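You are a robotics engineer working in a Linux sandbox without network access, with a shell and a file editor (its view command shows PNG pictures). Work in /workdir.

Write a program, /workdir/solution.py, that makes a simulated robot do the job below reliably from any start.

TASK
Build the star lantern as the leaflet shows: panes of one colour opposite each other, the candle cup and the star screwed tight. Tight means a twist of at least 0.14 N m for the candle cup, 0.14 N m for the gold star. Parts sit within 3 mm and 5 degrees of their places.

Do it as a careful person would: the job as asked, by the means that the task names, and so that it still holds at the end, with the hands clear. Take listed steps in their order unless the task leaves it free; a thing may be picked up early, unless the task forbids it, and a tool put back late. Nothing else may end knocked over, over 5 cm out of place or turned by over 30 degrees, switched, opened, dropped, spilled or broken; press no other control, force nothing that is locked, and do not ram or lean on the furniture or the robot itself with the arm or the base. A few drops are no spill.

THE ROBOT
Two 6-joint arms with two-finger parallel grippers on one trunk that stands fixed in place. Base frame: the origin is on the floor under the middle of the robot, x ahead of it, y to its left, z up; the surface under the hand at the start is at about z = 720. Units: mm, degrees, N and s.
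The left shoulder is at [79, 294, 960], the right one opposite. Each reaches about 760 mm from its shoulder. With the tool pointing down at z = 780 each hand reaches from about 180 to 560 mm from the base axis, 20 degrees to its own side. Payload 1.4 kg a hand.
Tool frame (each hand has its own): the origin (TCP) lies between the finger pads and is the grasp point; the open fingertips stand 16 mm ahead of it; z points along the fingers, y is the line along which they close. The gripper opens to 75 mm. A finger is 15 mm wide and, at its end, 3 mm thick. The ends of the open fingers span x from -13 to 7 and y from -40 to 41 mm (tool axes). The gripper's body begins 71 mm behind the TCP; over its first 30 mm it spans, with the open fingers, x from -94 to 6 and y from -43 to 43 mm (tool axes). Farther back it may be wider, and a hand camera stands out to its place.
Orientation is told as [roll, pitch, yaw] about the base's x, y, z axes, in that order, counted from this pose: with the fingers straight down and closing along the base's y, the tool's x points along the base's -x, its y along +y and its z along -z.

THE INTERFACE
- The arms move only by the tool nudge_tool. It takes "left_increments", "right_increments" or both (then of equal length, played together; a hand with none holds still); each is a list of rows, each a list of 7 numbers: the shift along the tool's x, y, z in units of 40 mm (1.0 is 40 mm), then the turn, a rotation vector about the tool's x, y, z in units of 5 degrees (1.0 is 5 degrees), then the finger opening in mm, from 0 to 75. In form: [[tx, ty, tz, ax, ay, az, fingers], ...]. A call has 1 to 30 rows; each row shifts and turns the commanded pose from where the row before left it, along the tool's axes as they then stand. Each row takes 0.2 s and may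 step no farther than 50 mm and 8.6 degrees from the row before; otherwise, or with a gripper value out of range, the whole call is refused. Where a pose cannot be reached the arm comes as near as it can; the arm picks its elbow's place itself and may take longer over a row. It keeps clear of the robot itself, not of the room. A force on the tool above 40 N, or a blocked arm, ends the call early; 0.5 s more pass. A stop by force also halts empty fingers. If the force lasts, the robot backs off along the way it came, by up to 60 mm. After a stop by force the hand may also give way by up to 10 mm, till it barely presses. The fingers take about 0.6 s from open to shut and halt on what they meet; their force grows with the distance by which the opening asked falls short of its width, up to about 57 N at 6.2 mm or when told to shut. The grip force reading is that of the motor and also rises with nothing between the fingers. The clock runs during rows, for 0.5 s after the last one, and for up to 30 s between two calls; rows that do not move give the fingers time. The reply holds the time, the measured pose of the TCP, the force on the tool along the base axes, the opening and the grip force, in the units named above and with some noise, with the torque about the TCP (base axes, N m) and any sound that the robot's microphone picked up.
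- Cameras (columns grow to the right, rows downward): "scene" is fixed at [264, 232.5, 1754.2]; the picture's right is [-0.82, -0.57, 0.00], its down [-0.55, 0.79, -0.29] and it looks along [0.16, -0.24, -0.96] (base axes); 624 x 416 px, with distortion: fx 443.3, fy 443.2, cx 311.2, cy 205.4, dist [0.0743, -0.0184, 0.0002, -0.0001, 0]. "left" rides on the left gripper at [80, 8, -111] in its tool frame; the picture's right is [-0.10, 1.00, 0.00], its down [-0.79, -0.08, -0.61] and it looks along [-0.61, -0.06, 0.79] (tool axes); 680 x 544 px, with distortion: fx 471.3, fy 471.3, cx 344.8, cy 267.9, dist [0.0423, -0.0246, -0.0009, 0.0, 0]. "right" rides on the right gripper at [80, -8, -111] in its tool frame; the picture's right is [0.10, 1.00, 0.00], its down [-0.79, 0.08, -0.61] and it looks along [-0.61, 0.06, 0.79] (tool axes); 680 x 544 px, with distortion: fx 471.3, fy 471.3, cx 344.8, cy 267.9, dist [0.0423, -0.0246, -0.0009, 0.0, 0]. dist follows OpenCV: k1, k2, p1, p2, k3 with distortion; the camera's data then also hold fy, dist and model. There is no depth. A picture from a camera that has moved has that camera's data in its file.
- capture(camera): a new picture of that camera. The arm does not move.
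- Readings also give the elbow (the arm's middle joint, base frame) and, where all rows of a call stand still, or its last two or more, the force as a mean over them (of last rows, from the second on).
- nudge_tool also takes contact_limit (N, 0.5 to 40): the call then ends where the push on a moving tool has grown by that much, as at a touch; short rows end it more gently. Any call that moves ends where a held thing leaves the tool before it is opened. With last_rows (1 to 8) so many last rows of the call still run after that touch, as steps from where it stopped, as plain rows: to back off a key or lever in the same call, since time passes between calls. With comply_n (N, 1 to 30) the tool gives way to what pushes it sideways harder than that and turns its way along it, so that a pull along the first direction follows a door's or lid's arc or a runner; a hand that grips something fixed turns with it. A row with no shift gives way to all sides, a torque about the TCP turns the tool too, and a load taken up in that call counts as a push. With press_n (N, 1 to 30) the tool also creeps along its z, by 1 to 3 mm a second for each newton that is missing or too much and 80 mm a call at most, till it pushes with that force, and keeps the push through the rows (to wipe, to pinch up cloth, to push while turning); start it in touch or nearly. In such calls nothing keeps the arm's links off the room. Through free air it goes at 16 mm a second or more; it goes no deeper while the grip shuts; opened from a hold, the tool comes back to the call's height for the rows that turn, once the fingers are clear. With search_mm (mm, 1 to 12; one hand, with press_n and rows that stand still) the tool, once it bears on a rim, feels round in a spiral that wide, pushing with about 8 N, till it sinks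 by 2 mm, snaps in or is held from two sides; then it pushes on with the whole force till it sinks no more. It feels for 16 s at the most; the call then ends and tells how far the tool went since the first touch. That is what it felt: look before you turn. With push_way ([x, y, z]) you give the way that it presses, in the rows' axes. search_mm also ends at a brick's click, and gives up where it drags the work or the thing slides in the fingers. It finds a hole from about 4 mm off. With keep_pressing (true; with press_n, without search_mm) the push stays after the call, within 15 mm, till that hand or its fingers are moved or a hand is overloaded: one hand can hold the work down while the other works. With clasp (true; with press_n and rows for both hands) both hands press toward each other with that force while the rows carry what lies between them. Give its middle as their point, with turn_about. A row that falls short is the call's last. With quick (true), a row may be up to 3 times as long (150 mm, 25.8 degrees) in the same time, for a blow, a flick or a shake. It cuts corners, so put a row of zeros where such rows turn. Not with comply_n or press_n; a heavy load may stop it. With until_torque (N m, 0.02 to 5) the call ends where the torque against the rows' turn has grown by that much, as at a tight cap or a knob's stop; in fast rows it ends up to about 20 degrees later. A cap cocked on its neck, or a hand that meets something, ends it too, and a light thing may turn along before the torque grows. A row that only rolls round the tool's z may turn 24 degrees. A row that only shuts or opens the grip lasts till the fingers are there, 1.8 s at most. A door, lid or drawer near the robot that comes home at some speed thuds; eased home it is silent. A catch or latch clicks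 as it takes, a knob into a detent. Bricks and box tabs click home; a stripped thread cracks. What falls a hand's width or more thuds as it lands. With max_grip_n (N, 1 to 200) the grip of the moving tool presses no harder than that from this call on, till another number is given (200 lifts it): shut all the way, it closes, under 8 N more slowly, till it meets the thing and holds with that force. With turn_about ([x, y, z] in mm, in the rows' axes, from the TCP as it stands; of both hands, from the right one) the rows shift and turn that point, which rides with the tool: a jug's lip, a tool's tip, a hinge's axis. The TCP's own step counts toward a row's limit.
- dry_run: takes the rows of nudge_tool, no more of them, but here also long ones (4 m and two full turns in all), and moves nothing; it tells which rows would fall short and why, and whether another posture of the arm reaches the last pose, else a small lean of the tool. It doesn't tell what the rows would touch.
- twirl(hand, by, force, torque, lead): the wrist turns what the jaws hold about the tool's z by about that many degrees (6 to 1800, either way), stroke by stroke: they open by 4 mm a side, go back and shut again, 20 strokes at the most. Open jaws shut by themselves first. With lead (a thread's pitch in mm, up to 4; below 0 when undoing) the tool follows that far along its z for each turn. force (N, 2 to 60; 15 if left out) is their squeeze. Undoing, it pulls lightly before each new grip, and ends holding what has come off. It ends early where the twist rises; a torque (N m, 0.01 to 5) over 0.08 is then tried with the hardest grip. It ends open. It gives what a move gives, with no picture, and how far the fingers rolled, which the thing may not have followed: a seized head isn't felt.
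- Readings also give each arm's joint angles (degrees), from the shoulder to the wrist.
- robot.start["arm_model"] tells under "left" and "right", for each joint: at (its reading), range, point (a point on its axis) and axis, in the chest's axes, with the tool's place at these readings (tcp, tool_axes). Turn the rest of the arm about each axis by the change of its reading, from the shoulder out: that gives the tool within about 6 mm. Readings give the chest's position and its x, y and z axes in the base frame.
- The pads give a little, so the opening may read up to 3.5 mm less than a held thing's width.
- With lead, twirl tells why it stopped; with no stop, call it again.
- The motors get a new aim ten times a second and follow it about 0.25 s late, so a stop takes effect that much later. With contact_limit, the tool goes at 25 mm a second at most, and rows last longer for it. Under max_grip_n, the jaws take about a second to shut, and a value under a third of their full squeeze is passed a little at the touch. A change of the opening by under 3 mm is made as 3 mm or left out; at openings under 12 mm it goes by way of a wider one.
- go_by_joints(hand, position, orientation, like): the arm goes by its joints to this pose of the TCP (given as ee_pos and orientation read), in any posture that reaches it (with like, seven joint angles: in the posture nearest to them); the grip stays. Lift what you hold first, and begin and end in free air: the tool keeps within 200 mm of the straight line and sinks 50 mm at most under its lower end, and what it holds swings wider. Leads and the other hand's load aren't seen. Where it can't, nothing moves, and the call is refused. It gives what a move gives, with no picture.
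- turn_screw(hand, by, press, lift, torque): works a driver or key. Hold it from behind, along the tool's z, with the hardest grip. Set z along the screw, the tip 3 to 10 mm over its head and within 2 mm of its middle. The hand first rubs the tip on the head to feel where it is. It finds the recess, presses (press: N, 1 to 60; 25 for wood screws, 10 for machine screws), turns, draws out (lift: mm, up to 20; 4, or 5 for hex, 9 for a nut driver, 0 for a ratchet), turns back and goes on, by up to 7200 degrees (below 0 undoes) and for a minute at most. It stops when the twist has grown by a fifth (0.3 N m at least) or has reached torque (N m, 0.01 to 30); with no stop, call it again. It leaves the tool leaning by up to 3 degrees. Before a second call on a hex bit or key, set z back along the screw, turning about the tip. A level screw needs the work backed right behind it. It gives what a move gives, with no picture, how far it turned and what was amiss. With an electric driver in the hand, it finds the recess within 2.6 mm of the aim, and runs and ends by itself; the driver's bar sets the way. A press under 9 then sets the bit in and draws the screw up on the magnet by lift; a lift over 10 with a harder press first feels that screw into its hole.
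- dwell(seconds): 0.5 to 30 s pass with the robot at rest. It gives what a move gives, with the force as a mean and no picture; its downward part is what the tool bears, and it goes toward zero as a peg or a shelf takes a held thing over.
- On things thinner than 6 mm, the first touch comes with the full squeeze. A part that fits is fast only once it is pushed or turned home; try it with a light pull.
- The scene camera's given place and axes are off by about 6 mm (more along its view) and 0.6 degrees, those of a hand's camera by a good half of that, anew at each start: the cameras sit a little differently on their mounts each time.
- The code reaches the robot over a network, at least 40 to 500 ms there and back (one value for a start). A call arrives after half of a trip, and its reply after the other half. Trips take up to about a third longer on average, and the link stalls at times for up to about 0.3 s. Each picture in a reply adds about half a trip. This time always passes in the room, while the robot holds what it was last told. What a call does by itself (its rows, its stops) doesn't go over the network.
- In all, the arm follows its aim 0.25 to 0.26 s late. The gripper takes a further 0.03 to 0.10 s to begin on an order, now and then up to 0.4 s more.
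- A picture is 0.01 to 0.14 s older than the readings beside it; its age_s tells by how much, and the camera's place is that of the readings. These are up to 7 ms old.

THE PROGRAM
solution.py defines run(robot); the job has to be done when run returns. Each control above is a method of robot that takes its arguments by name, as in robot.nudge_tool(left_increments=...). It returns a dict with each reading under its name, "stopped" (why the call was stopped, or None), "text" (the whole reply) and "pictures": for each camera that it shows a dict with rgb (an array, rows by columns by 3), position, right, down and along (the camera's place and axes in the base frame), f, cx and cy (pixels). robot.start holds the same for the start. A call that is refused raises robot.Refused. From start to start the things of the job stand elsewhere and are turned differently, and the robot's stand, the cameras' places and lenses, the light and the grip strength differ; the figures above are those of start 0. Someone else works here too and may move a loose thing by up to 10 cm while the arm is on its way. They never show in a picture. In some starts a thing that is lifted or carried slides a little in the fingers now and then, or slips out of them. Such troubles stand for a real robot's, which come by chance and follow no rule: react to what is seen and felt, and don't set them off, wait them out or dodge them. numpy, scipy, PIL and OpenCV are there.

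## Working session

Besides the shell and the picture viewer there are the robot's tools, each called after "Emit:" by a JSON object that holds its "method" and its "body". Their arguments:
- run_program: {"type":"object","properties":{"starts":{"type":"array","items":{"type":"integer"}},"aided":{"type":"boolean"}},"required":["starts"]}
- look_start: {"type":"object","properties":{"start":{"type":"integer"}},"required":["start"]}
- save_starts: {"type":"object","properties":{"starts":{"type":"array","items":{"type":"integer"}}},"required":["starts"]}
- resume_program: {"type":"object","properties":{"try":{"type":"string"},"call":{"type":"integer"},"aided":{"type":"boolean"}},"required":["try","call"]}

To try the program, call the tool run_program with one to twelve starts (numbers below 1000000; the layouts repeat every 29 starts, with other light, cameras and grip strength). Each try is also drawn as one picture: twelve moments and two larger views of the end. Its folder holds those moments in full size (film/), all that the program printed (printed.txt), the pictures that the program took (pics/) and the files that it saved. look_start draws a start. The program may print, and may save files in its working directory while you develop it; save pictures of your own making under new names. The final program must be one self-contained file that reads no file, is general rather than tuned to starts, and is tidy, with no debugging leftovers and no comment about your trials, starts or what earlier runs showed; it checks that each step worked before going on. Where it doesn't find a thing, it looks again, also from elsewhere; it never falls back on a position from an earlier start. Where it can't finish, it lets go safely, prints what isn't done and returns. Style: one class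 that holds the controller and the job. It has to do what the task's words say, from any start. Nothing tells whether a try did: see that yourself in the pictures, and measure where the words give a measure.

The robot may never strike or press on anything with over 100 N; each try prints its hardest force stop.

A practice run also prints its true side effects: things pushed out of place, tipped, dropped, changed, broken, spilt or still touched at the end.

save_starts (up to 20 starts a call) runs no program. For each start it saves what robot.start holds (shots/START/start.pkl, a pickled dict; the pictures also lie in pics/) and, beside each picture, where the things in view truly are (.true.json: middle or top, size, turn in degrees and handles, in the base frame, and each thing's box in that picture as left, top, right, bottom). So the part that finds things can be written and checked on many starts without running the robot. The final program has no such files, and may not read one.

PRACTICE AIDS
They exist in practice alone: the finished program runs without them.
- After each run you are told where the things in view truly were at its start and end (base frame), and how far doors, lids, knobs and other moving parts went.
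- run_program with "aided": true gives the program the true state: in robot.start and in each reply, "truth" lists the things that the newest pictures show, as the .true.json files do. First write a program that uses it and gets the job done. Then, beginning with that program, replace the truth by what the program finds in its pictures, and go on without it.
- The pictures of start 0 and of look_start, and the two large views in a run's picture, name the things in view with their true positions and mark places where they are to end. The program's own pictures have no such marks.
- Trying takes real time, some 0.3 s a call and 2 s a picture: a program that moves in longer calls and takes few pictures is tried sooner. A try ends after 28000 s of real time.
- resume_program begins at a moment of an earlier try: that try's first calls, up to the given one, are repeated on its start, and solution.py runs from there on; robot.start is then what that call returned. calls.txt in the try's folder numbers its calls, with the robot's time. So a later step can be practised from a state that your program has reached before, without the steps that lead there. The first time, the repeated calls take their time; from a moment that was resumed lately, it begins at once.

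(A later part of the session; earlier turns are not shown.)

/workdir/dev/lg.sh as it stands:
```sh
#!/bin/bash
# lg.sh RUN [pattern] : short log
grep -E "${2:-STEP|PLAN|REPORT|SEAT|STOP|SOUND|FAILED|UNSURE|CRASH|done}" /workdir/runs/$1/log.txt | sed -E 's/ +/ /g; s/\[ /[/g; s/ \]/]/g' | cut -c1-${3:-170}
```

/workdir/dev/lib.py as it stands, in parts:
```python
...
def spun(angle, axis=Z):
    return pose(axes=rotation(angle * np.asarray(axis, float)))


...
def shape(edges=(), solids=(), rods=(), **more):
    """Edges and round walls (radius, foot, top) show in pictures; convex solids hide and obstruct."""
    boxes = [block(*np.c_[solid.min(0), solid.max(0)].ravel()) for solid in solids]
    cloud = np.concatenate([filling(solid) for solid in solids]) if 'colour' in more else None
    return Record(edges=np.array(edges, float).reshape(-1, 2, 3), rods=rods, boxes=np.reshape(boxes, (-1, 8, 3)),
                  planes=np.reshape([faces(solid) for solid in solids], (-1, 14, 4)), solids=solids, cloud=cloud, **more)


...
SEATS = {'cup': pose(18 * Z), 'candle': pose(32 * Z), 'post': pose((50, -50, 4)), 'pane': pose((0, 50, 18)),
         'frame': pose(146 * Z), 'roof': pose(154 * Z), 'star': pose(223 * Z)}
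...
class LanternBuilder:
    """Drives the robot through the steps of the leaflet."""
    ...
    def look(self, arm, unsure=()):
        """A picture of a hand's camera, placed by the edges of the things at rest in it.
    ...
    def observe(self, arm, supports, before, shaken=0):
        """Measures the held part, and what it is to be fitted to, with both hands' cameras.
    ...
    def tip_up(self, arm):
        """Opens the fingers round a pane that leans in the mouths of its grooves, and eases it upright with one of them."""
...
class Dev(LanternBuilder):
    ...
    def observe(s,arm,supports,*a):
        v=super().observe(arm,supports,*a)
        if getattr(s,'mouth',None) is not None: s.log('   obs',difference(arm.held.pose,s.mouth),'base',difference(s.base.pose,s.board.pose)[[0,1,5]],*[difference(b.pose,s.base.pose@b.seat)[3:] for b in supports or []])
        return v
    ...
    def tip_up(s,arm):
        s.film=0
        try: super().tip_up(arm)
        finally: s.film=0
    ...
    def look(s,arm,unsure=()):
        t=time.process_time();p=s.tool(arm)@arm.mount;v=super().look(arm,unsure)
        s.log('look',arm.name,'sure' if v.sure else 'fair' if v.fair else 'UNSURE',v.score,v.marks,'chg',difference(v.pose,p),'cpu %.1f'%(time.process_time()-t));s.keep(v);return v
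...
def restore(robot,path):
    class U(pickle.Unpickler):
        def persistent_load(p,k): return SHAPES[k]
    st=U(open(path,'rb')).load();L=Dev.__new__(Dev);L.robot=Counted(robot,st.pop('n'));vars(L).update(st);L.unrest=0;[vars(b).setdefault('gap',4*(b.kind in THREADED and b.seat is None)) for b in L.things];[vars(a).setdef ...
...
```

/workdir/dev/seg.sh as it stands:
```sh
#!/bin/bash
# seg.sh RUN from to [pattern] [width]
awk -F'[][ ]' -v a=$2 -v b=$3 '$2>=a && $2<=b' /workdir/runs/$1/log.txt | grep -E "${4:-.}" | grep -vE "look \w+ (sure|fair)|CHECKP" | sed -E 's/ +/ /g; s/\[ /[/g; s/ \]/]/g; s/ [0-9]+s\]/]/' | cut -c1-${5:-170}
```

View /workdir/tmp/m.png

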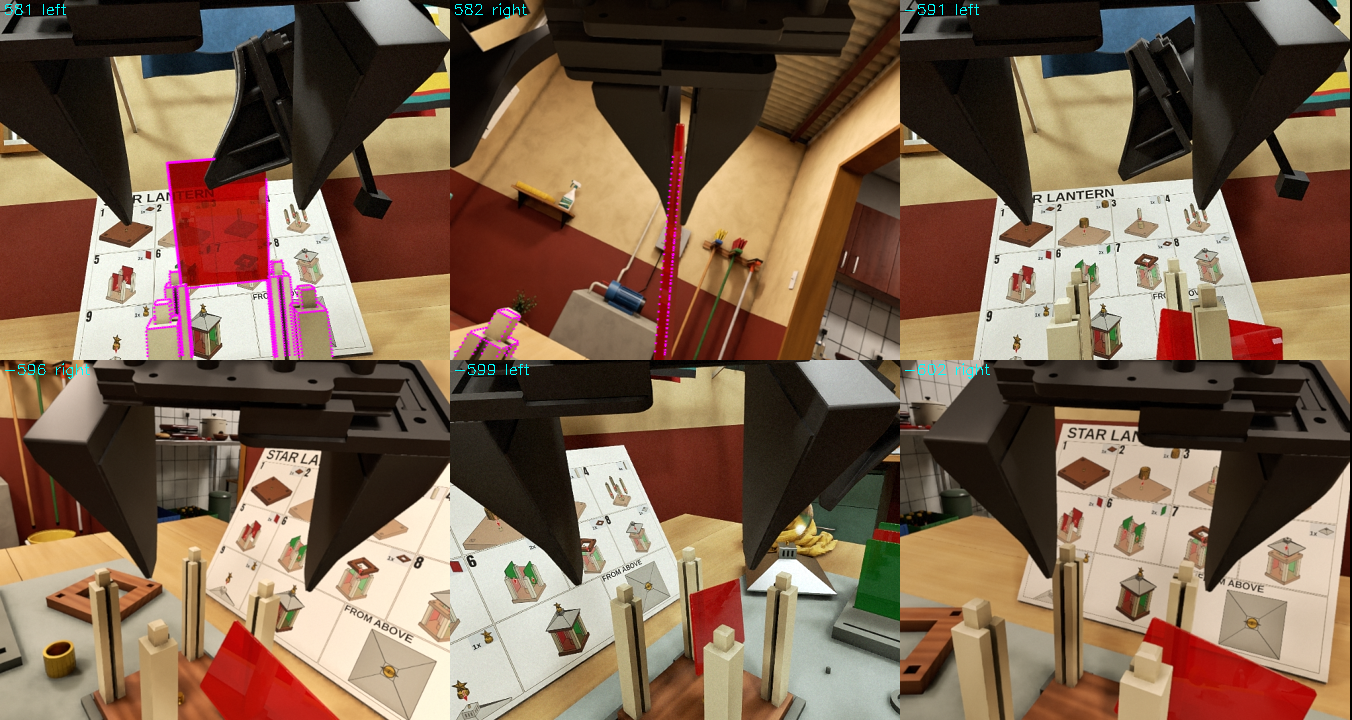

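```bash
cd /workdir; dev/seg.sh 033_start84 835 862 "obs|off|measure|trim" 190; dev/seg.sh 033_start86 812 832 "obs|off|measure|trim" 190;  dev/seg.sh 033_start86 955 975 "obs|off|measure|trim" 190; diff <(sed -n '/def tip_up/,/def claim/p' tmp/src_032/f_fit.py) <(sed -n '/def tip_up/,/def claim/p' src/f_fit.py) | head -30; for r in runs/032_*; do dev/lg.sh $(basename $r) "STEP|PLAN pane|IN |SEAT pane|SWUNG" 120 | awk '/STEP 8/{f=1} /STEP 9/{f=0} f' | grep -v STEP | tail -4; done
```

```text
[835] trim True 2 [0.33 0.35 4.8 0.19 -0.01 0.04] -> [-0.41 0.09 -1.33 0.02 0.66 0.22]
[837] measure pane 0.75 254 chg [0.07 0.67 -0.32 -0.16 -0.08 0.03] vague 0.88 true [-0.9 2.4 -0.2] t26 y89.0
[837] obs [2.81 -0.6 19.52 0.1 -2.45 -0.26] base [-0.64 -1.52 -0.75] [-0.95 0.05 -0.81] [-0.08 0.03 0.3]
[838] off SWUNG1 [1.16 -0.58 2.55 0. -0.92 -0.16] F [-8.5 0.8 -1.8] aim-q [0. 1.59 -0.05 0.21 -0.01 0.03] w 2.1
[840] measure pane 0.77 250 chg [0.14 0.05 0.64 -0.06 -0.07 0.01] vague 0.91 true [-1. 2.3 -0.4] t25 y89.0
[840] obs [1.3 -0.47 2.94 -0.05 -1. -0.15] base [-0.71 -1.42 -0.73] [-0.97 -0.09 -0.79] [-0.1 0.02 0.29]
[843] trim True 1 [0.41 -0.43 -0.41 -0.05 -0.07 0.02] -> [0.2 -0.51 -0.58 -0.07 -0.04 0.01]
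[845] measure pane 0.76 253 chg [0.05 0.08 0.19 0.01 -0.04 0.04] vague 0.94 true [-0.6 2.5 -0.5] t25 y90.0
[845] obs [0.74 0.68 6.97 0.17 -0.61 0.03] base [-0.82 -1.32 -0.73] [-0.91 -0.07 -0.83] [-0.08 -0.02 0.35]
[846] off SWUNG1 [-0.57 0.52 -4.79 0.1 0.48 0.12] F [-1.5 0.3 2.1] aim-q [0. 2.24 -0.04 0.08 -0. 0.] w 2.1
[848] measure pane 0.76 249 chg [0.07 0.52 1.24 -0.03 -0.14 0.02] vague 1.22 true [-1.2 1.9 -0.3] t24 y90.0
[848] obs [-0.5 1.09 -3.65 0.07 0.33 0.14] base [-0.77 -1.05 -0.58] [-0.53 -0.3 -0.46] [0.54 -0.21 0.14]
[848] off IN True [-0.5 1.09 -3.65 0.07 0.33 0.14] F [-1.5 0.3 2.1] aim-q [0. 2.24 -0.04 0.08 -0.01 0.] w 2.1
[858] measure pane 0.1 51 chg [-0. -0. -0.57 -0.1 -0.02 0.12] vague 32.84 true [-13.2 -78.9 -22.7] t105 y-35.0
[862] measure pane 0.13 44 chg [-0.02 -0. -0.08 -0.09 -0.03 1.14] vague 17.66 true [-13.3 -78.6 -23.3] t105 y-35.0
[813] trim True 2 [0.01 1.11 0.15 0.05 0.4 -0.18] -> [0.05 0.54 -0.22 0.03 0.4 -0.21]
[815] measure pane 0.62 254 chg [0.08 -0.51 0.02 -0.17 -0.04 0.03] vague 0.78 true [1.5 -1.2 -0.2] t25 y88.0
[815] obs [0.87 -0.24 6.66 -0.04 -1.08 0.26] base [-0.04 0.11 0.42] [-0.15 -0.01 -0.11] [0.21 -0.15 0.31]
[816] off SWUNG1 [0.35 -1.13 -4.9 -0.2 -0.27 0.18] F [-11.6 2. -0.8] aim-q [0. 2.01 0.01 0.13 -0. -0.25] w 2.1
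[818] measure pane 0.64 245 chg [0.68 0.28 1.41 0.02 -0.27 -0.05] vague 0.98 true [1.7 -1.5 -0.] t25 y88.0
[818] obs [0.94 -0.83 -3.71 -0.16 -0.55 0.12] base [-0.06 0.15 0.48] [-0.3 0. -0.04] [0.4 -0.23 -0.78]
[818] off IN True [0.94 -0.83 -3.71 -0.16 -0.55 0.12] F [-11.6 2. -0.8] aim-q [0. 2.01 0.01 0.13 -0. -0.25] w 2.1
[828] measure pane 0.14 60 chg [0.09 0. -0.4 -0.16 0.11 1.27] vague 17.26 true [-69.1 193.3 -69.1] t94 y14.0
[832] measure pane 0.06 46 chg [0.04 0. 0.23 0.05 0.04 -0.69] vague 43.47 true [-69. 193.1 -69.7] t94 y14.0
[956] trim False 8 [1. -3.05 0.25 -0.19 -0.19 -0.22] -> [-0.19 0.57 1.59 0.03 0.11 -0.31]
[958] measure pane 0.75 269 chg [-0.26 1.05 -0.42 -0.19 0.04 0.06] vague 0.6 true [-0.5 0.4 0.6] t25 y91.0
[958] obs [1.02 -0.18 4.7 -0.08 -0.74 0.3] base [0.1 -0.8 0.33] [-0.44 -0.13 -0.02] [-0.29 0.17 0.47]
[959] off SWUNG1 [0.03 0.67 -5.73 -0.18 0.15 0.01] F [-9.3 0.8 -1.8] aim-q [-0.03 2.12 -0.07 0.16 -0. 0.] w 2.1
[961] measure pane 0.77 255 chg [0.56 -0.24 1.68 0.1 -0.23 0.14] vague 0.76 true [0.4 0.5 -0.5] t24 y91.0
[961] obs [0.49 0.45 -4.46 -0.06 -0.07 0.15] base [0.1 -0.76 0.35] [-0.19 -0.32 -0.05] [-0.17 -0.17 0.24]
[961] off IN True [0.49 0.45 -4.46 -0.06 -0.07 0.15] F [-9.3 0.8 -1.8] aim-q [-0.03 2.12 -0.07 0.16 -0. 0.] w 2.1
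[971] measure pane 0.39 92 chg [0.5 0.08 1.22 -0.02 0.61 -1.42] vague 6.5 true [48.8 160.2 -81.7] t90 y156.0
[975] measure pane 0.12 44 chg [0.07 0. 0.38 0.03 0.09 -0.44] vague 34.16 true [49.7 160.4 -80.9] t90 y156.0
[581 1155s] off SWUNG3 False [3.81 3.73 -1.45 0.7 -0.5 0.17] F [-8.2 -3. -0.1] aim-q [-0.03 2.36 0.19 1.45 -0.48 0.52] w
[642 1230s] off SWUNG3 False [3.74 2.86 -0.6 0.43 -0.44 0.58] F [-4.5 -1.5 1.4] aim-q [-0.01 1.76 1.61 0.44 -0.57 0.44] 
[733 1332s] off SWUNG1 True [0.03 -1.17 -14.24 -0.22 1.07 0.02] F [-12.6 -4.1 -1.3] aim-q [0. 0.66 0.25 0.35 -0.02 0.01]
[752 1358s] SEAT pane 0.8 [0.85 -0.06 -0.31 -0.02 0.02 0.11]
[548 1222s] PLAN pane right 3.45 grip [0. 0. 112.] tilt 70 berth h128 lean20 cpu 0
[604 1323s] off SWUNG2 True [0.39 -0.53 -5.58 -0.12 0.4 0.05] F [-12.8 -1.5 -1.] aim-q [0. 2.21 -0. 0.53 -0.06 0.45] w 2
[616 1342s] SEAT pane 0.66 [0.1 -0.25 0.09 -0.01 0.18 -0.2]
[605 1267s] PLAN pane right 2.5 grip [15. 0. 119.] tilt 70 berth h128 lean8 cpu 0
[609 1274s] PLAN pane right 3.4 grip [15. 0. 119.] tilt 70 berth h128 lean8 cpu 0
[685 1405s] off SWUNG2 True [-2.69 -0.62 -3.6 0.14 1.06 -0.41] F [-6.1 -0.8 -0.4] aim-q [0. 2.75 -0.68 0.51 -0.05 0.75] 
[697 1421s] SEAT pane 0.51 [0.03 0.26 0.08 -0.05 0.24 0.43]
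[524 1099s] PLAN pane right 3.37 grip [0. 0. 112.] tilt 75 berth h128 lean8 cpu 0
[528 1105s] PLAN pane right 3.53 grip [0. 0. 112.] tilt 75 berth h128 lean8 cpu 0
[587 1205s] off SWUNG1 True [-0.73 -0.51 -4.78 -0.16 0.36 -0.07] F [-7.1 -3.3 0.7] aim-q [0. 2.23 -0.37 0.4 -0.01 0.12] 
[599 1220s] SEAT pane 0.52 [0.02 -0.28 0.45 0.15 0.21 -1.01]
[615 1243s] PLAN pane right 3.76 grip [0. 0. 112.] tilt 65 berth h128 lean20 cpu 0
[655 1310s] off SWUNG1 True [-0.93 -1.42 -5.15 0.21 0.32 0.17] F [-10.9 0.1 -1.8] aim-q [0. 1.95 -0.08 -0.04 -0.01 -0.01
[667 1328s] SEAT pane 0.49 [0.23 0.09 0.32 0.05 0.02 -0.45]
[1341 2312s] off SWUNG3 False [6.22 0.5 -2.81 -0.09 -1.48 0.06] F [-2.8 0. 3.2] aim-q [0. 2.83 -0.63 2.26 -0. -0.1] w 2.
[1396 2391s] off SWUNG2 True [4.92 0.47 -3.3 -0.81 -1.48 0.38] F [-10.3 -0.3 0.3] aim-q [0. 2.35 0.09 1.11 -0. -0.39] w 
[1431 2444s] off SWUNG1 True [1.87 0.46 -3.02 -0.27 -0.63 0.36] F [-10.4 -0.5 0.6] aim-q [0. 2.13 0.54 -0.12 -0.01 -0.48
[1443 2463s] SEAT pane 0.74 [-0.02 0.16 0.24 -0.18 0.11 0.39]
[597 1264s] PLAN pane right 3.83 grip [0. 0. 112.] tilt 65 berth h128 lean20 cpu 0
[647 1344s] off SWUNG1 True [-0.88 0.35 -6.01 -0.03 0.42 0.07] F [-7.3 -0.8 -0.3] aim-q [-0.01 2.3 -0.81 0.66 -0.05 0.03
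[659 1362s] SEAT pane 0.62 [0.08 0.18 0.21 0. 0.18 0.07]
[608 1414s] PLAN pane right 3.62 grip [0. 0. 112.] tilt 70 berth h128 lean24 cpu 0
[756 1659s] off SWUNG3 False [6.2 1.96 -0.09 0.73 -1.64 0.21] F [-7.2 -0.3 0.9] aim-q [0. 2.56 0.29 1.55 -0.28 -0.36] w 
[800 1732s] off SWUNG1 True [-0.13 0.29 -5.02 -0.12 0.27 0.23] F [-4.8 -0.2 0.9] aim-q [0.01 1.94 0.28 -0.25 -0.01 -0.06
[812 1752s] SEAT pane 0.64 [-0.13 -0.04 -0.19 -0. 0.17 -0.11]
[581 1356s] PLAN pane right 3.96 grip [0. 0. 112.] tilt 60 berth h128 lean24 cpu 0
[653 1488s] off SWUNG1 True [0.08 0.53 -6.12 0.15 0.46 -0.31] F [-1. -0.6 2.5] aim-q [0. 2.16 -0.37 0.43 -0.11 -0.1] w 2
[665 1510s] SEAT pane 0.66 [0.02 0.05 0.09 -0.02 0.22 -0.15]
[804 1823s] PLAN pane right 3.9 grip [0. 0. 112.] tilt 60 berth h128 lean24 cpu 0
[845 1895s] off SWUNG1 True [-0.38 -1.07 -5.01 0.01 0.59 -0.49] F [-3.7 -0.6 0.6] aim-q [0. 2.13 -0.09 0.03 -0.02 -0.07]
[857 1914s] SEAT pane 0.67 [-0.14 0.13 0.25 -0.1 -0.08 -0.36]
```

```bash
cd /workdir; diff tmp/src_032/b_arm.py src/b_arm.py; diff tmp/src_032/b_plan.py src/b_plan.py; sed -n '/def swing/,/def tip_up/p' tmp/src_032/f_fit.py | head -90; ls t; cat dev/build.sh; ls runs/033_start59/ck | tail -12
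```

```text
70a71
>             needed[:, -1] = at_ends[:, -1].min() - 4
77c78
<         risen = self.reach(arm, np.concatenate([lifted(self.tool(arm, ends), height) for height in (40, 90, 150, 220)]))
---
>         risen = self.reach(arm, np.concatenate([lifted(self.tool(arm, ends), height) for height in (20, 45, 90, 150, 220)]))
122c123,124
<             path = self.route(arm, goal, margin=7) if path is None else path
---
>             for margin in (7, 7, 3):
>                 path = self.route(arm, goal, margin) if path is None else path
    def swing_in(self, arm, level, sink):
        """Lowers the held part with the shoulder alone, wiggling it if it is held up. Tells whether it has sunk that far."""
        part, shoulder = arm.held, np.eye(6)[1]
        rate = -self.jacobian(arm, arm.joints, part.pose[:3, 3])[2, 1]
        start, band = self.resting(arm, arm.joints), self.band(arm, arm.joints)[1]
        turn, depth = 0.8 * band, part.pose[2, 3] - level
        for beyond, size in ((6, 0), (10, 2.5), (14, 4.5)):
            turns = np.linspace(turn, band + (depth + beyond) / rate, 3 if size else 4 + int(depth / 3))
            aims = [start + turn * shoulder for turn in turns]
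            self.play(arm, aims + ([aims[-1] + wiggle for wiggle in self.wiggles(arm, size)] if size else []))
            self.check_hold(arm)
            turn = turns[-1]
            if part.pose[2, 3] < level - sink:
                return True
        return False

    def press(self, arm, force, point, steps=4):
        """Leans the joints' aims so that a point on the tool bears on what it touches with a force."""
        lean, band = self.lean(arm, arm.joints, force, point), self.band(arm, arm.joints)
        goal = self.resting(arm, arm.joints) + lean + np.clip(lean, -band, band)
        return self.play(arm, np.linspace(arm.aimed, goal, steps + 1)[1:])

    def enter(self, arm, mouth, supports):
        """Gets the held part's foot into its hole or grooves, or over its pegs.

        A part that goes in deep tells by the readings; with a leaning pane or a thread it takes a look.
        """
        part, leans = arm.held, mouth[2, 2] < 0.999
        shallow = leans or part.kind in THREADED
        for _ in range(6):
            before = self.bring(arm, mouth, supports)
            if before:
                if self.swing_in(arm, self.seat_now(mouth, supports)[2, 3], 3 if leans else 4.5 if shallow else 6) and not shallow:
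                    return
                try:
                    self.observe(arm, supports, (before[0], before[1] + spread(0.8, 0.4)))
                    off = (part.pose - self.seat_now(mouth, supports))[:3, 3]
                    if off[2] < -(0.9 if leans else 2.2) and np.abs(off[:2]).max() < (8 if leans and off[2] < -3 else 3):
                        return
                except Setback:
                    pass
                self.relax(arm)
            self.slide(arm, lifted(self.tool(arm), HANDLING[part.kind].hover + self.seat_now(mouth, supports)[2, 3] - part.pose[2, 3]))
        raise Setback(f'the {part.kind} does not go in')

    def tip_up(self, arm):
common.py
full.py
j1.py
j2.py
nop.py
panes.py
r1.py
r2.py
r3.py
r4.py
r5.py
s1.py
s2.py
s3.py
s4.py
s5.py
s6.py
s7.py
#!/bin/bash
# usage: build.sh script.py  (dev build)   |  build.sh final
cd /workdir/src
F="a_head.py a_const.py a_parts.py b0_init.py b_kin.py b_arm.py b_plan.py c_vision.py c_look.py $(ls d_*.py e_*.py f_*.py 2>/dev/null)"
if [ "$1" = final ]; then cat $F z_run.py > ../solution.py; else cat $F ../dev/devrun.py ../$1 > ../solution.py; fi
cat $F ../dev/devrun.py > ../dev/lib.py
python -m py_compile ../solution.py && wc -l ../solution.py
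0590.pkl
0591.pkl
0595.pkl
0598.pkl
0601.pkl
0604.pkl
0612.pkl
step4.pkl
step5.pkl
step6.pkl
step7.pkl
step8.pkl
```

```bash
cd /workdir; cat t/r5.py; cat > t/tip.py <<'E'
def run(robot):
    L=restore(robot,'/workdir/runs/033_start59/ck/0580.pkl');L.limit=1e9
    arm=L.arms[1];seat=spun(-90)@SEATS['pane']
    posts=[post for post in L.posts if np.linalg.norm((post.seat-seat)[:2,3])<60]
    L.observe(arm,posts,None)
    L.film=1
    LanternBuilder.tip_up(L,arm)
    L.film=0
    L.look(L.arms[0])
E
dev/build.sh t/tip.py
```

```text
def run(robot):
    np.set_printoptions(precision=1,suppress=True,linewidth=200,sign=' ',floatmode='fixed')
    L=begin(robot);arm=L.arms[1];L.anchor(arm);L.follow(arm,np.linspace(arm.joints,arm.home,8))
    for j3,j5 in ((-58,71),(-50,71),(-42,71),(-58,30),(-50,80),(-35,80)):
        q=np.array([-15,40-(j3+58)/2,j3,-40-(j3+58)/2,j5,58.]);L.follow(arm,np.linspace(arm.joints,q,8),learn=False);L.anchor(arm)
        a=arm.aimed.copy();out=[];q0=arm.joints
        for k,(j,s) in enumerate([(5,1.5),(5,-1.5),(5,1.5),(5,-1.5),(4,1.8),(4,-1.8),(1,1.2),(1,-1.2),(0,1),(0,-1)]):
            b=arm.joints;L.play(arm,[a+s*np.eye(6)[j]]*2+[a]);out.append(str((arm.joints-b)[1:4]))
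        print(j3,j5,'sv %.2f'%np.linalg.svd(L.jacobian(arm,q,L.forward(arm,q)[:3,3])*np.array([1,1,1,3,3,3])[:,None])[1][-1],*out)
        w=np.array([0,1,-2,1,0,0.])
        for s in (-2.5,2,0):
            L.play(arm,[*np.linspace(arm.aimed,a+s*w,6)[1:],a+s*w]);print('   weak',s,(arm.joints-arm.aimed)[1:4],end='')
        print()
2314 ../solution.py
```

Emit:
{"method": "resume_program", "body": {"try": "033_start59", "call": 580, "aided": true}}

```text
start 59: the program ran to its end; ended at 1051 s after 17 calls; force stops 0; side effects: none; picture: runs/034_start59/film.png
truly, at the start (base frame, mm): short candle middle [411.0, -105.0, 765.0], turned 36.0 degrees; grooved post middle [480.0, 160.0, 807.0], turned -90.0 degrees; grooved post middle [480.0, 220.0, 807.0], turned -90.0 degrees; grooved post middle [480.0, 280.0, 807.0], turned -90.0 degrees; grooved post middle [480.0, 340.0, 807.0], turned -90.0 degrees; red pane middle [490.0, -267.0, 793.0], turned 0.0 degrees; green pane middle [490.0, -319.0, 793.0], turned 0.0 degrees; red pane middle [490.0, -371.0, 793.0], turned 0.0 degrees; green pane middle [490.0, -423.0, 793.0], turned 0.0 degrees; top frame middle [637.0, 226.0, 738.0], turned 114.0 degrees; tin roof middle [664.0, -382.0, 768.0], turned 120.0 degrees; candle cup middle [532.0, 101.0, 744.0], turned -60.0 degrees; gold star middle [395.0, -184.0, 735.0], turned -26.0 degrees; lantern board middle [565.0, -40.0, 734.0], turned -90.0 degrees; lantern base middle [610.0, -40.0, 742.0], turned -90.0 degrees
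truly, at the end (base frame, mm): short candle middle [411.0, -105.0, 765.0], turned 36.0 degrees; grooved post middle [660.0, -90.0, 811.0], turned -90.0 degrees; grooved post middle [660.0, 10.0, 811.0], turned -2.0 degrees; grooved post middle [559.0, 10.0, 811.0], turned 89.0 degrees; grooved post middle [559.0, -90.0, 811.0], turned 180.0 degrees; red pane middle [575.0, -163.0, 740.0], turned -173.0 degrees; green pane middle [490.0, -320.0, 793.0], turned 0.0 degrees; red pane middle [490.0, -372.0, 793.0], turned 0.0 degrees; green pane middle [490.0, -418.0, 793.0], turned 0.0 degrees; top frame middle [637.0, 226.0, 738.0], turned 114.0 degrees; tin roof middle [664.0, -382.0, 768.0], turned 120.0 degrees; candle cup middle [532.0, 101.0, 744.0], turned -60.0 degrees; gold star middle [394.0, -184.0, 735.0], turned -29.0 degrees; lantern board middle [565.0, -40.0, 734.0], turned -90.0 degrees; lantern base middle [609.0, -40.0, 742.0], turned -90.0 degrees; lantern leaflet middle [885.0, -36.0, 853.0], turned -91.0 degrees
```

```bash
cd /workdir; cat runs/034_start59/log.txt | cut -c1-200; cat dev/sv.py; ls runs/034_start59/v runs/034_start59/pics
```

```text
[581 1029s] look left sure 0.55 412 chg [ 0.4  -0.24 -0.13  0.06 -0.03  0.03] cpu 0.4
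[582 1029s] look right fair 0.64 61 chg [-0.14  2.37  2.    0.37 -0.04  0.37] cpu 0.3
[582 1029s]   measure pane 0.78 247 chg [ 0.06  0.47  0.58  0.1  -0.09  0.14] vague 2.15 true [-1.  -1.1  0.5] t20 y87.0
[582 1029s]    obs [-0.94  1.33 -4.65 -0.04  0.31  0.13] base [-0.21  1.41 -0.57] [ 0.44 -0.18 -0.51] [-0.34 -0.1  -0.31]
[584 1035s]   slid [ 0.21 -0.31 -1.8  -0.18  0.16 -0.07] F [5.8 0.7 0.5] w 14.1
[585 1035s] look left UNSURE 0.32 568 chg [0. 0. 0. 0. 0. 0.] cpu 0.3
[586 1038s]   slid [ 0.2  -0.13 -1.18 -0.15  0.22  0.01] F [6.  0.3 0.6] w 21.9
[587 1038s] look left UNSURE 0.32 570 chg [0. 0. 0. 0. 0. 0.] cpu 0.4
[588 1041s]   slid [-0.02 -0.12 -1.39  0.01  0.26 -0.12] F [6.7 0.6 2.3] w 32.1
[589 1041s] look left UNSURE 0.31 573 chg [0. 0. 0. 0. 0. 0.] cpu 0.3
[590 1044s]   slid [-0.33 -0.59 -1.92 -0.12  0.18 -0.2 ] F [2.1 0.1 0.3] w 44.1
[591 1044s] look left UNSURE 0.32 578 chg [0. 0. 0. 0. 0. 0.] cpu 0.3
[592 1046s]   slid [-0.22 -0.46 -1.25 -0.19  0.22 -0.08] F [5.  0.6 0.2] w 44.1
[593 1046s] look left UNSURE 0.31 584 chg [0. 0. 0. 0. 0. 0.] cpu 0.3
[595 1050s]   slid [-0.27  0.07  0.5   0.04 -0.18  0.  ] F [-5.1 -0.3 -2.6] w 44.1
[596 1050s] look left UNSURE 0.32 599 chg [0. 0. 0. 0. 0. 0.] cpu 0.4
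[597 1050s] look left UNSURE 0.32 601 chg [0. 0. 0. 0. 0. 0.] cpu 0.4
# sv.py run n1,n2,.. [radius px around focus (0 = whole)] [cell size] [cols] : overlays of saved looks -> tmp/m.png
import sys,pickle,glob,os,cv2,numpy as np
run=glob.glob(f'/workdir/runs/{sys.argv[1]}*')[0];ns=[int(x) for x in sys.argv[2].split(',')]
r=int(sys.argv[3]) if len(sys.argv)>3 else 0;cell=int(sys.argv[4]) if len(sys.argv)>4 else 680;cols=int(sys.argv[5]) if len(sys.argv)>5 else 2
files=[f for f in sorted(glob.glob(run+'/pics/*.png'),key=lambda f:int(os.path.basename(f).split('_')[0])) if not os.path.basename(f).startswith('000_')]
out=[]
for n in ns:
    shot,name,pts,focus=pickle.load(open(f'{run}/v/{abs(n):04d}.pkl','rb'));im=cv2.imread(files[shot]);h,w=im.shape[:2]
    if r: x0,y0=int(np.clip(focus[0]-r,0,w-2*r)),int(np.clip(focus[1]-r,0,h-2*r));im=im[y0:y0+2*r,x0:x0+2*r]
    else: x0=y0=0
    sc=cell/im.shape[1];im=cv2.resize(im,None,fx=sc,fy=sc,interpolation=cv2.INTER_CUBIC)
    if n>0:
      for u in (pts-(x0,y0)+0.5)*sc-0.5: cv2.circle(im,tuple((u*8).astype(int)),7 if sc>1.4 else 4,(255,0,255),-1,cv2.LINE_AA,3)
    if name!='scene': im=np.ascontiguousarray(im[::-1,::-1])
    cv2.putText(im,f'{n} {name}',(3,14),0,0.5,(255,255,0),1);out.append(im)
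h=max(i.shape[0] for i in out);W=np.zeros((h*((len(out)+cols-1)//cols),cell*min(cols,len(out))+2,3),np.uint8)
for j,i in enumerate(out): W[j//cols*h:j//cols*h+i.shape[0],j%cols*cell:j%cols*cell+i.shape[1]]=i
cv2.imwrite('/workdir/tmp/m.png',W)
runs/034_start59/pics:
637_left.json
637_left.png
638_right.json
638_right.png
641_left.json
641_left.png
643_left.json
643_left.png
645_left.json
645_left.png
647_left.json
647_left.png
649_left.json
649_left.png
652_left.json
652_left.png
653_left.json
653_left.png

runs/034_start59/v:
0581.pkl
0582.pkl
0585.pkl
0587.pkl
0589.pkl
0591.pkl
0593.pkl
0596.pkl
0597.pkl
```

```bash
cd /workdir; cat > dev/mp.py <<'E'
# mp.py RUN glob x0 y0 x1 y1 cell cols : crops of raw pictures (turned upright) -> tmp/m.png
import sys,glob,os,cv2,numpy as np
run=glob.glob(f'/workdir/runs/{sys.argv[1]}*')[0];fs=sorted(glob.glob(run+'/pics/'+sys.argv[2]+'.png'),key=lambda f:int(os.path.basename(f).split('_')[0]))
x0,y0,x1,y1,cell,cols=map(int,sys.argv[3:9]);out=[]
for f in fs:
    im=cv2.imread(f)[::-1,::-1][y0:y1,x0:x1];sc=cell/im.shape[1];im=cv2.resize(im,None,fx=sc,fy=sc,interpolation=cv2.INTER_CUBIC);cv2.putText(im,os.path.basename(f),(3,14),0,0.5,(255,255,0),1);out.append(im)
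h=out[0].shape[0];W=np.zeros((h*((len(out)+cols-1)//cols),cell*cols+2,3),np.uint8)
for j,i in enumerate(out): W[j//cols*h:j//cols*h+i.shape[0],j%cols*cell:j%cols*cell+i.shape[1]]=i
cv2.imwrite('/workdir/tmp/m.png',W)
E
python dev/mp.py 034_start59 '6[34][1-7]_left' 200 200 500 544 350 4
```

```text
(no output)
```

View /workdir/tmp/m.png

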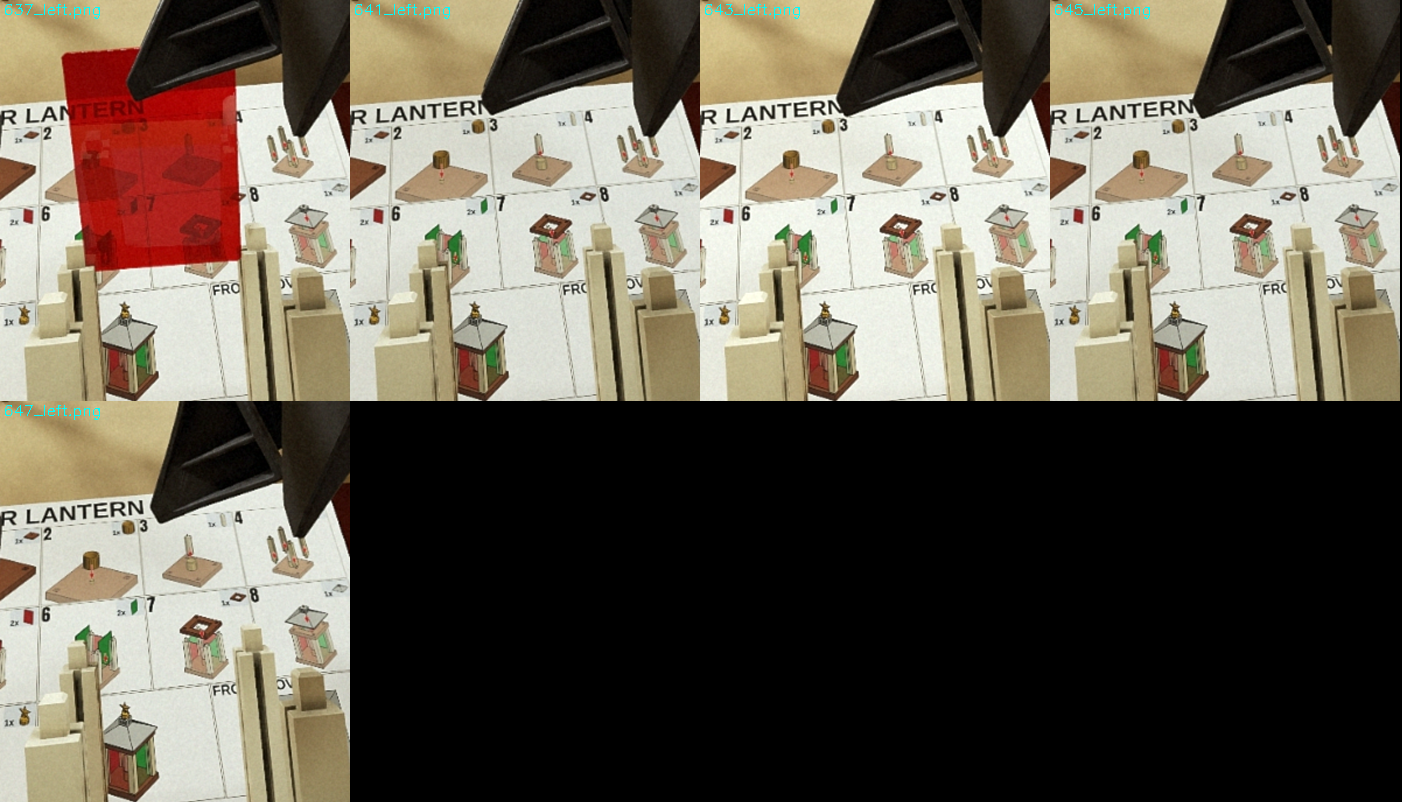

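```bash
cd /workdir; python dev/mp.py 034_start59 '6[34][17]_left' 240 380 450 470 1260 1; python dev/pp.py 034_start59 582 586 | cut -c1-200; cat dev/pp.py
```

```text
582 2 q [ 12.00  52.00 -36.00 -66.00  63.00  58.00] aim-q [ 0.00  0.00  0.00  0.00  0.00  0.00] 
583 9 q [ 12.00  51.00 -33.00 -71.00  60.00  54.00] aim-q [ 0.00 -0.19  0.14 -0.26  0.12 -0.13] 
585 8 q [ 12.00  51.00 -31.00 -76.00  57.00  50.00] aim-q [ 0.00 -0.26  0.41 -0.53  0.03 -0.15] 
import sys;sys.path.insert(0,'/workdir/dev')
from lib import *
np.set_printoptions(precision=2,suppress=True,linewidth=200,sign=' ',floatmode='fixed')
P=plays('/workdir/runs/'+sys.argv[1]);a,b=int(sys.argv[2]),int(sys.argv[3])
for p in P:
    if a<=p['n']<=b:
        if p['tag']=='trim': print(p['n'],'pulse',p['aims'][0]-p['rest']-p['q0'],'want',p['aims'][-1]-p['rest']-p['q0'],'gone',p['q1']-p['q0'],p['text'])
        else: print(p['n'],len(p['aims']),'q',p['q1'].round(0),'aim-q',p['aims'][-1]-p['rest']-p['q1'],p['text'])
```

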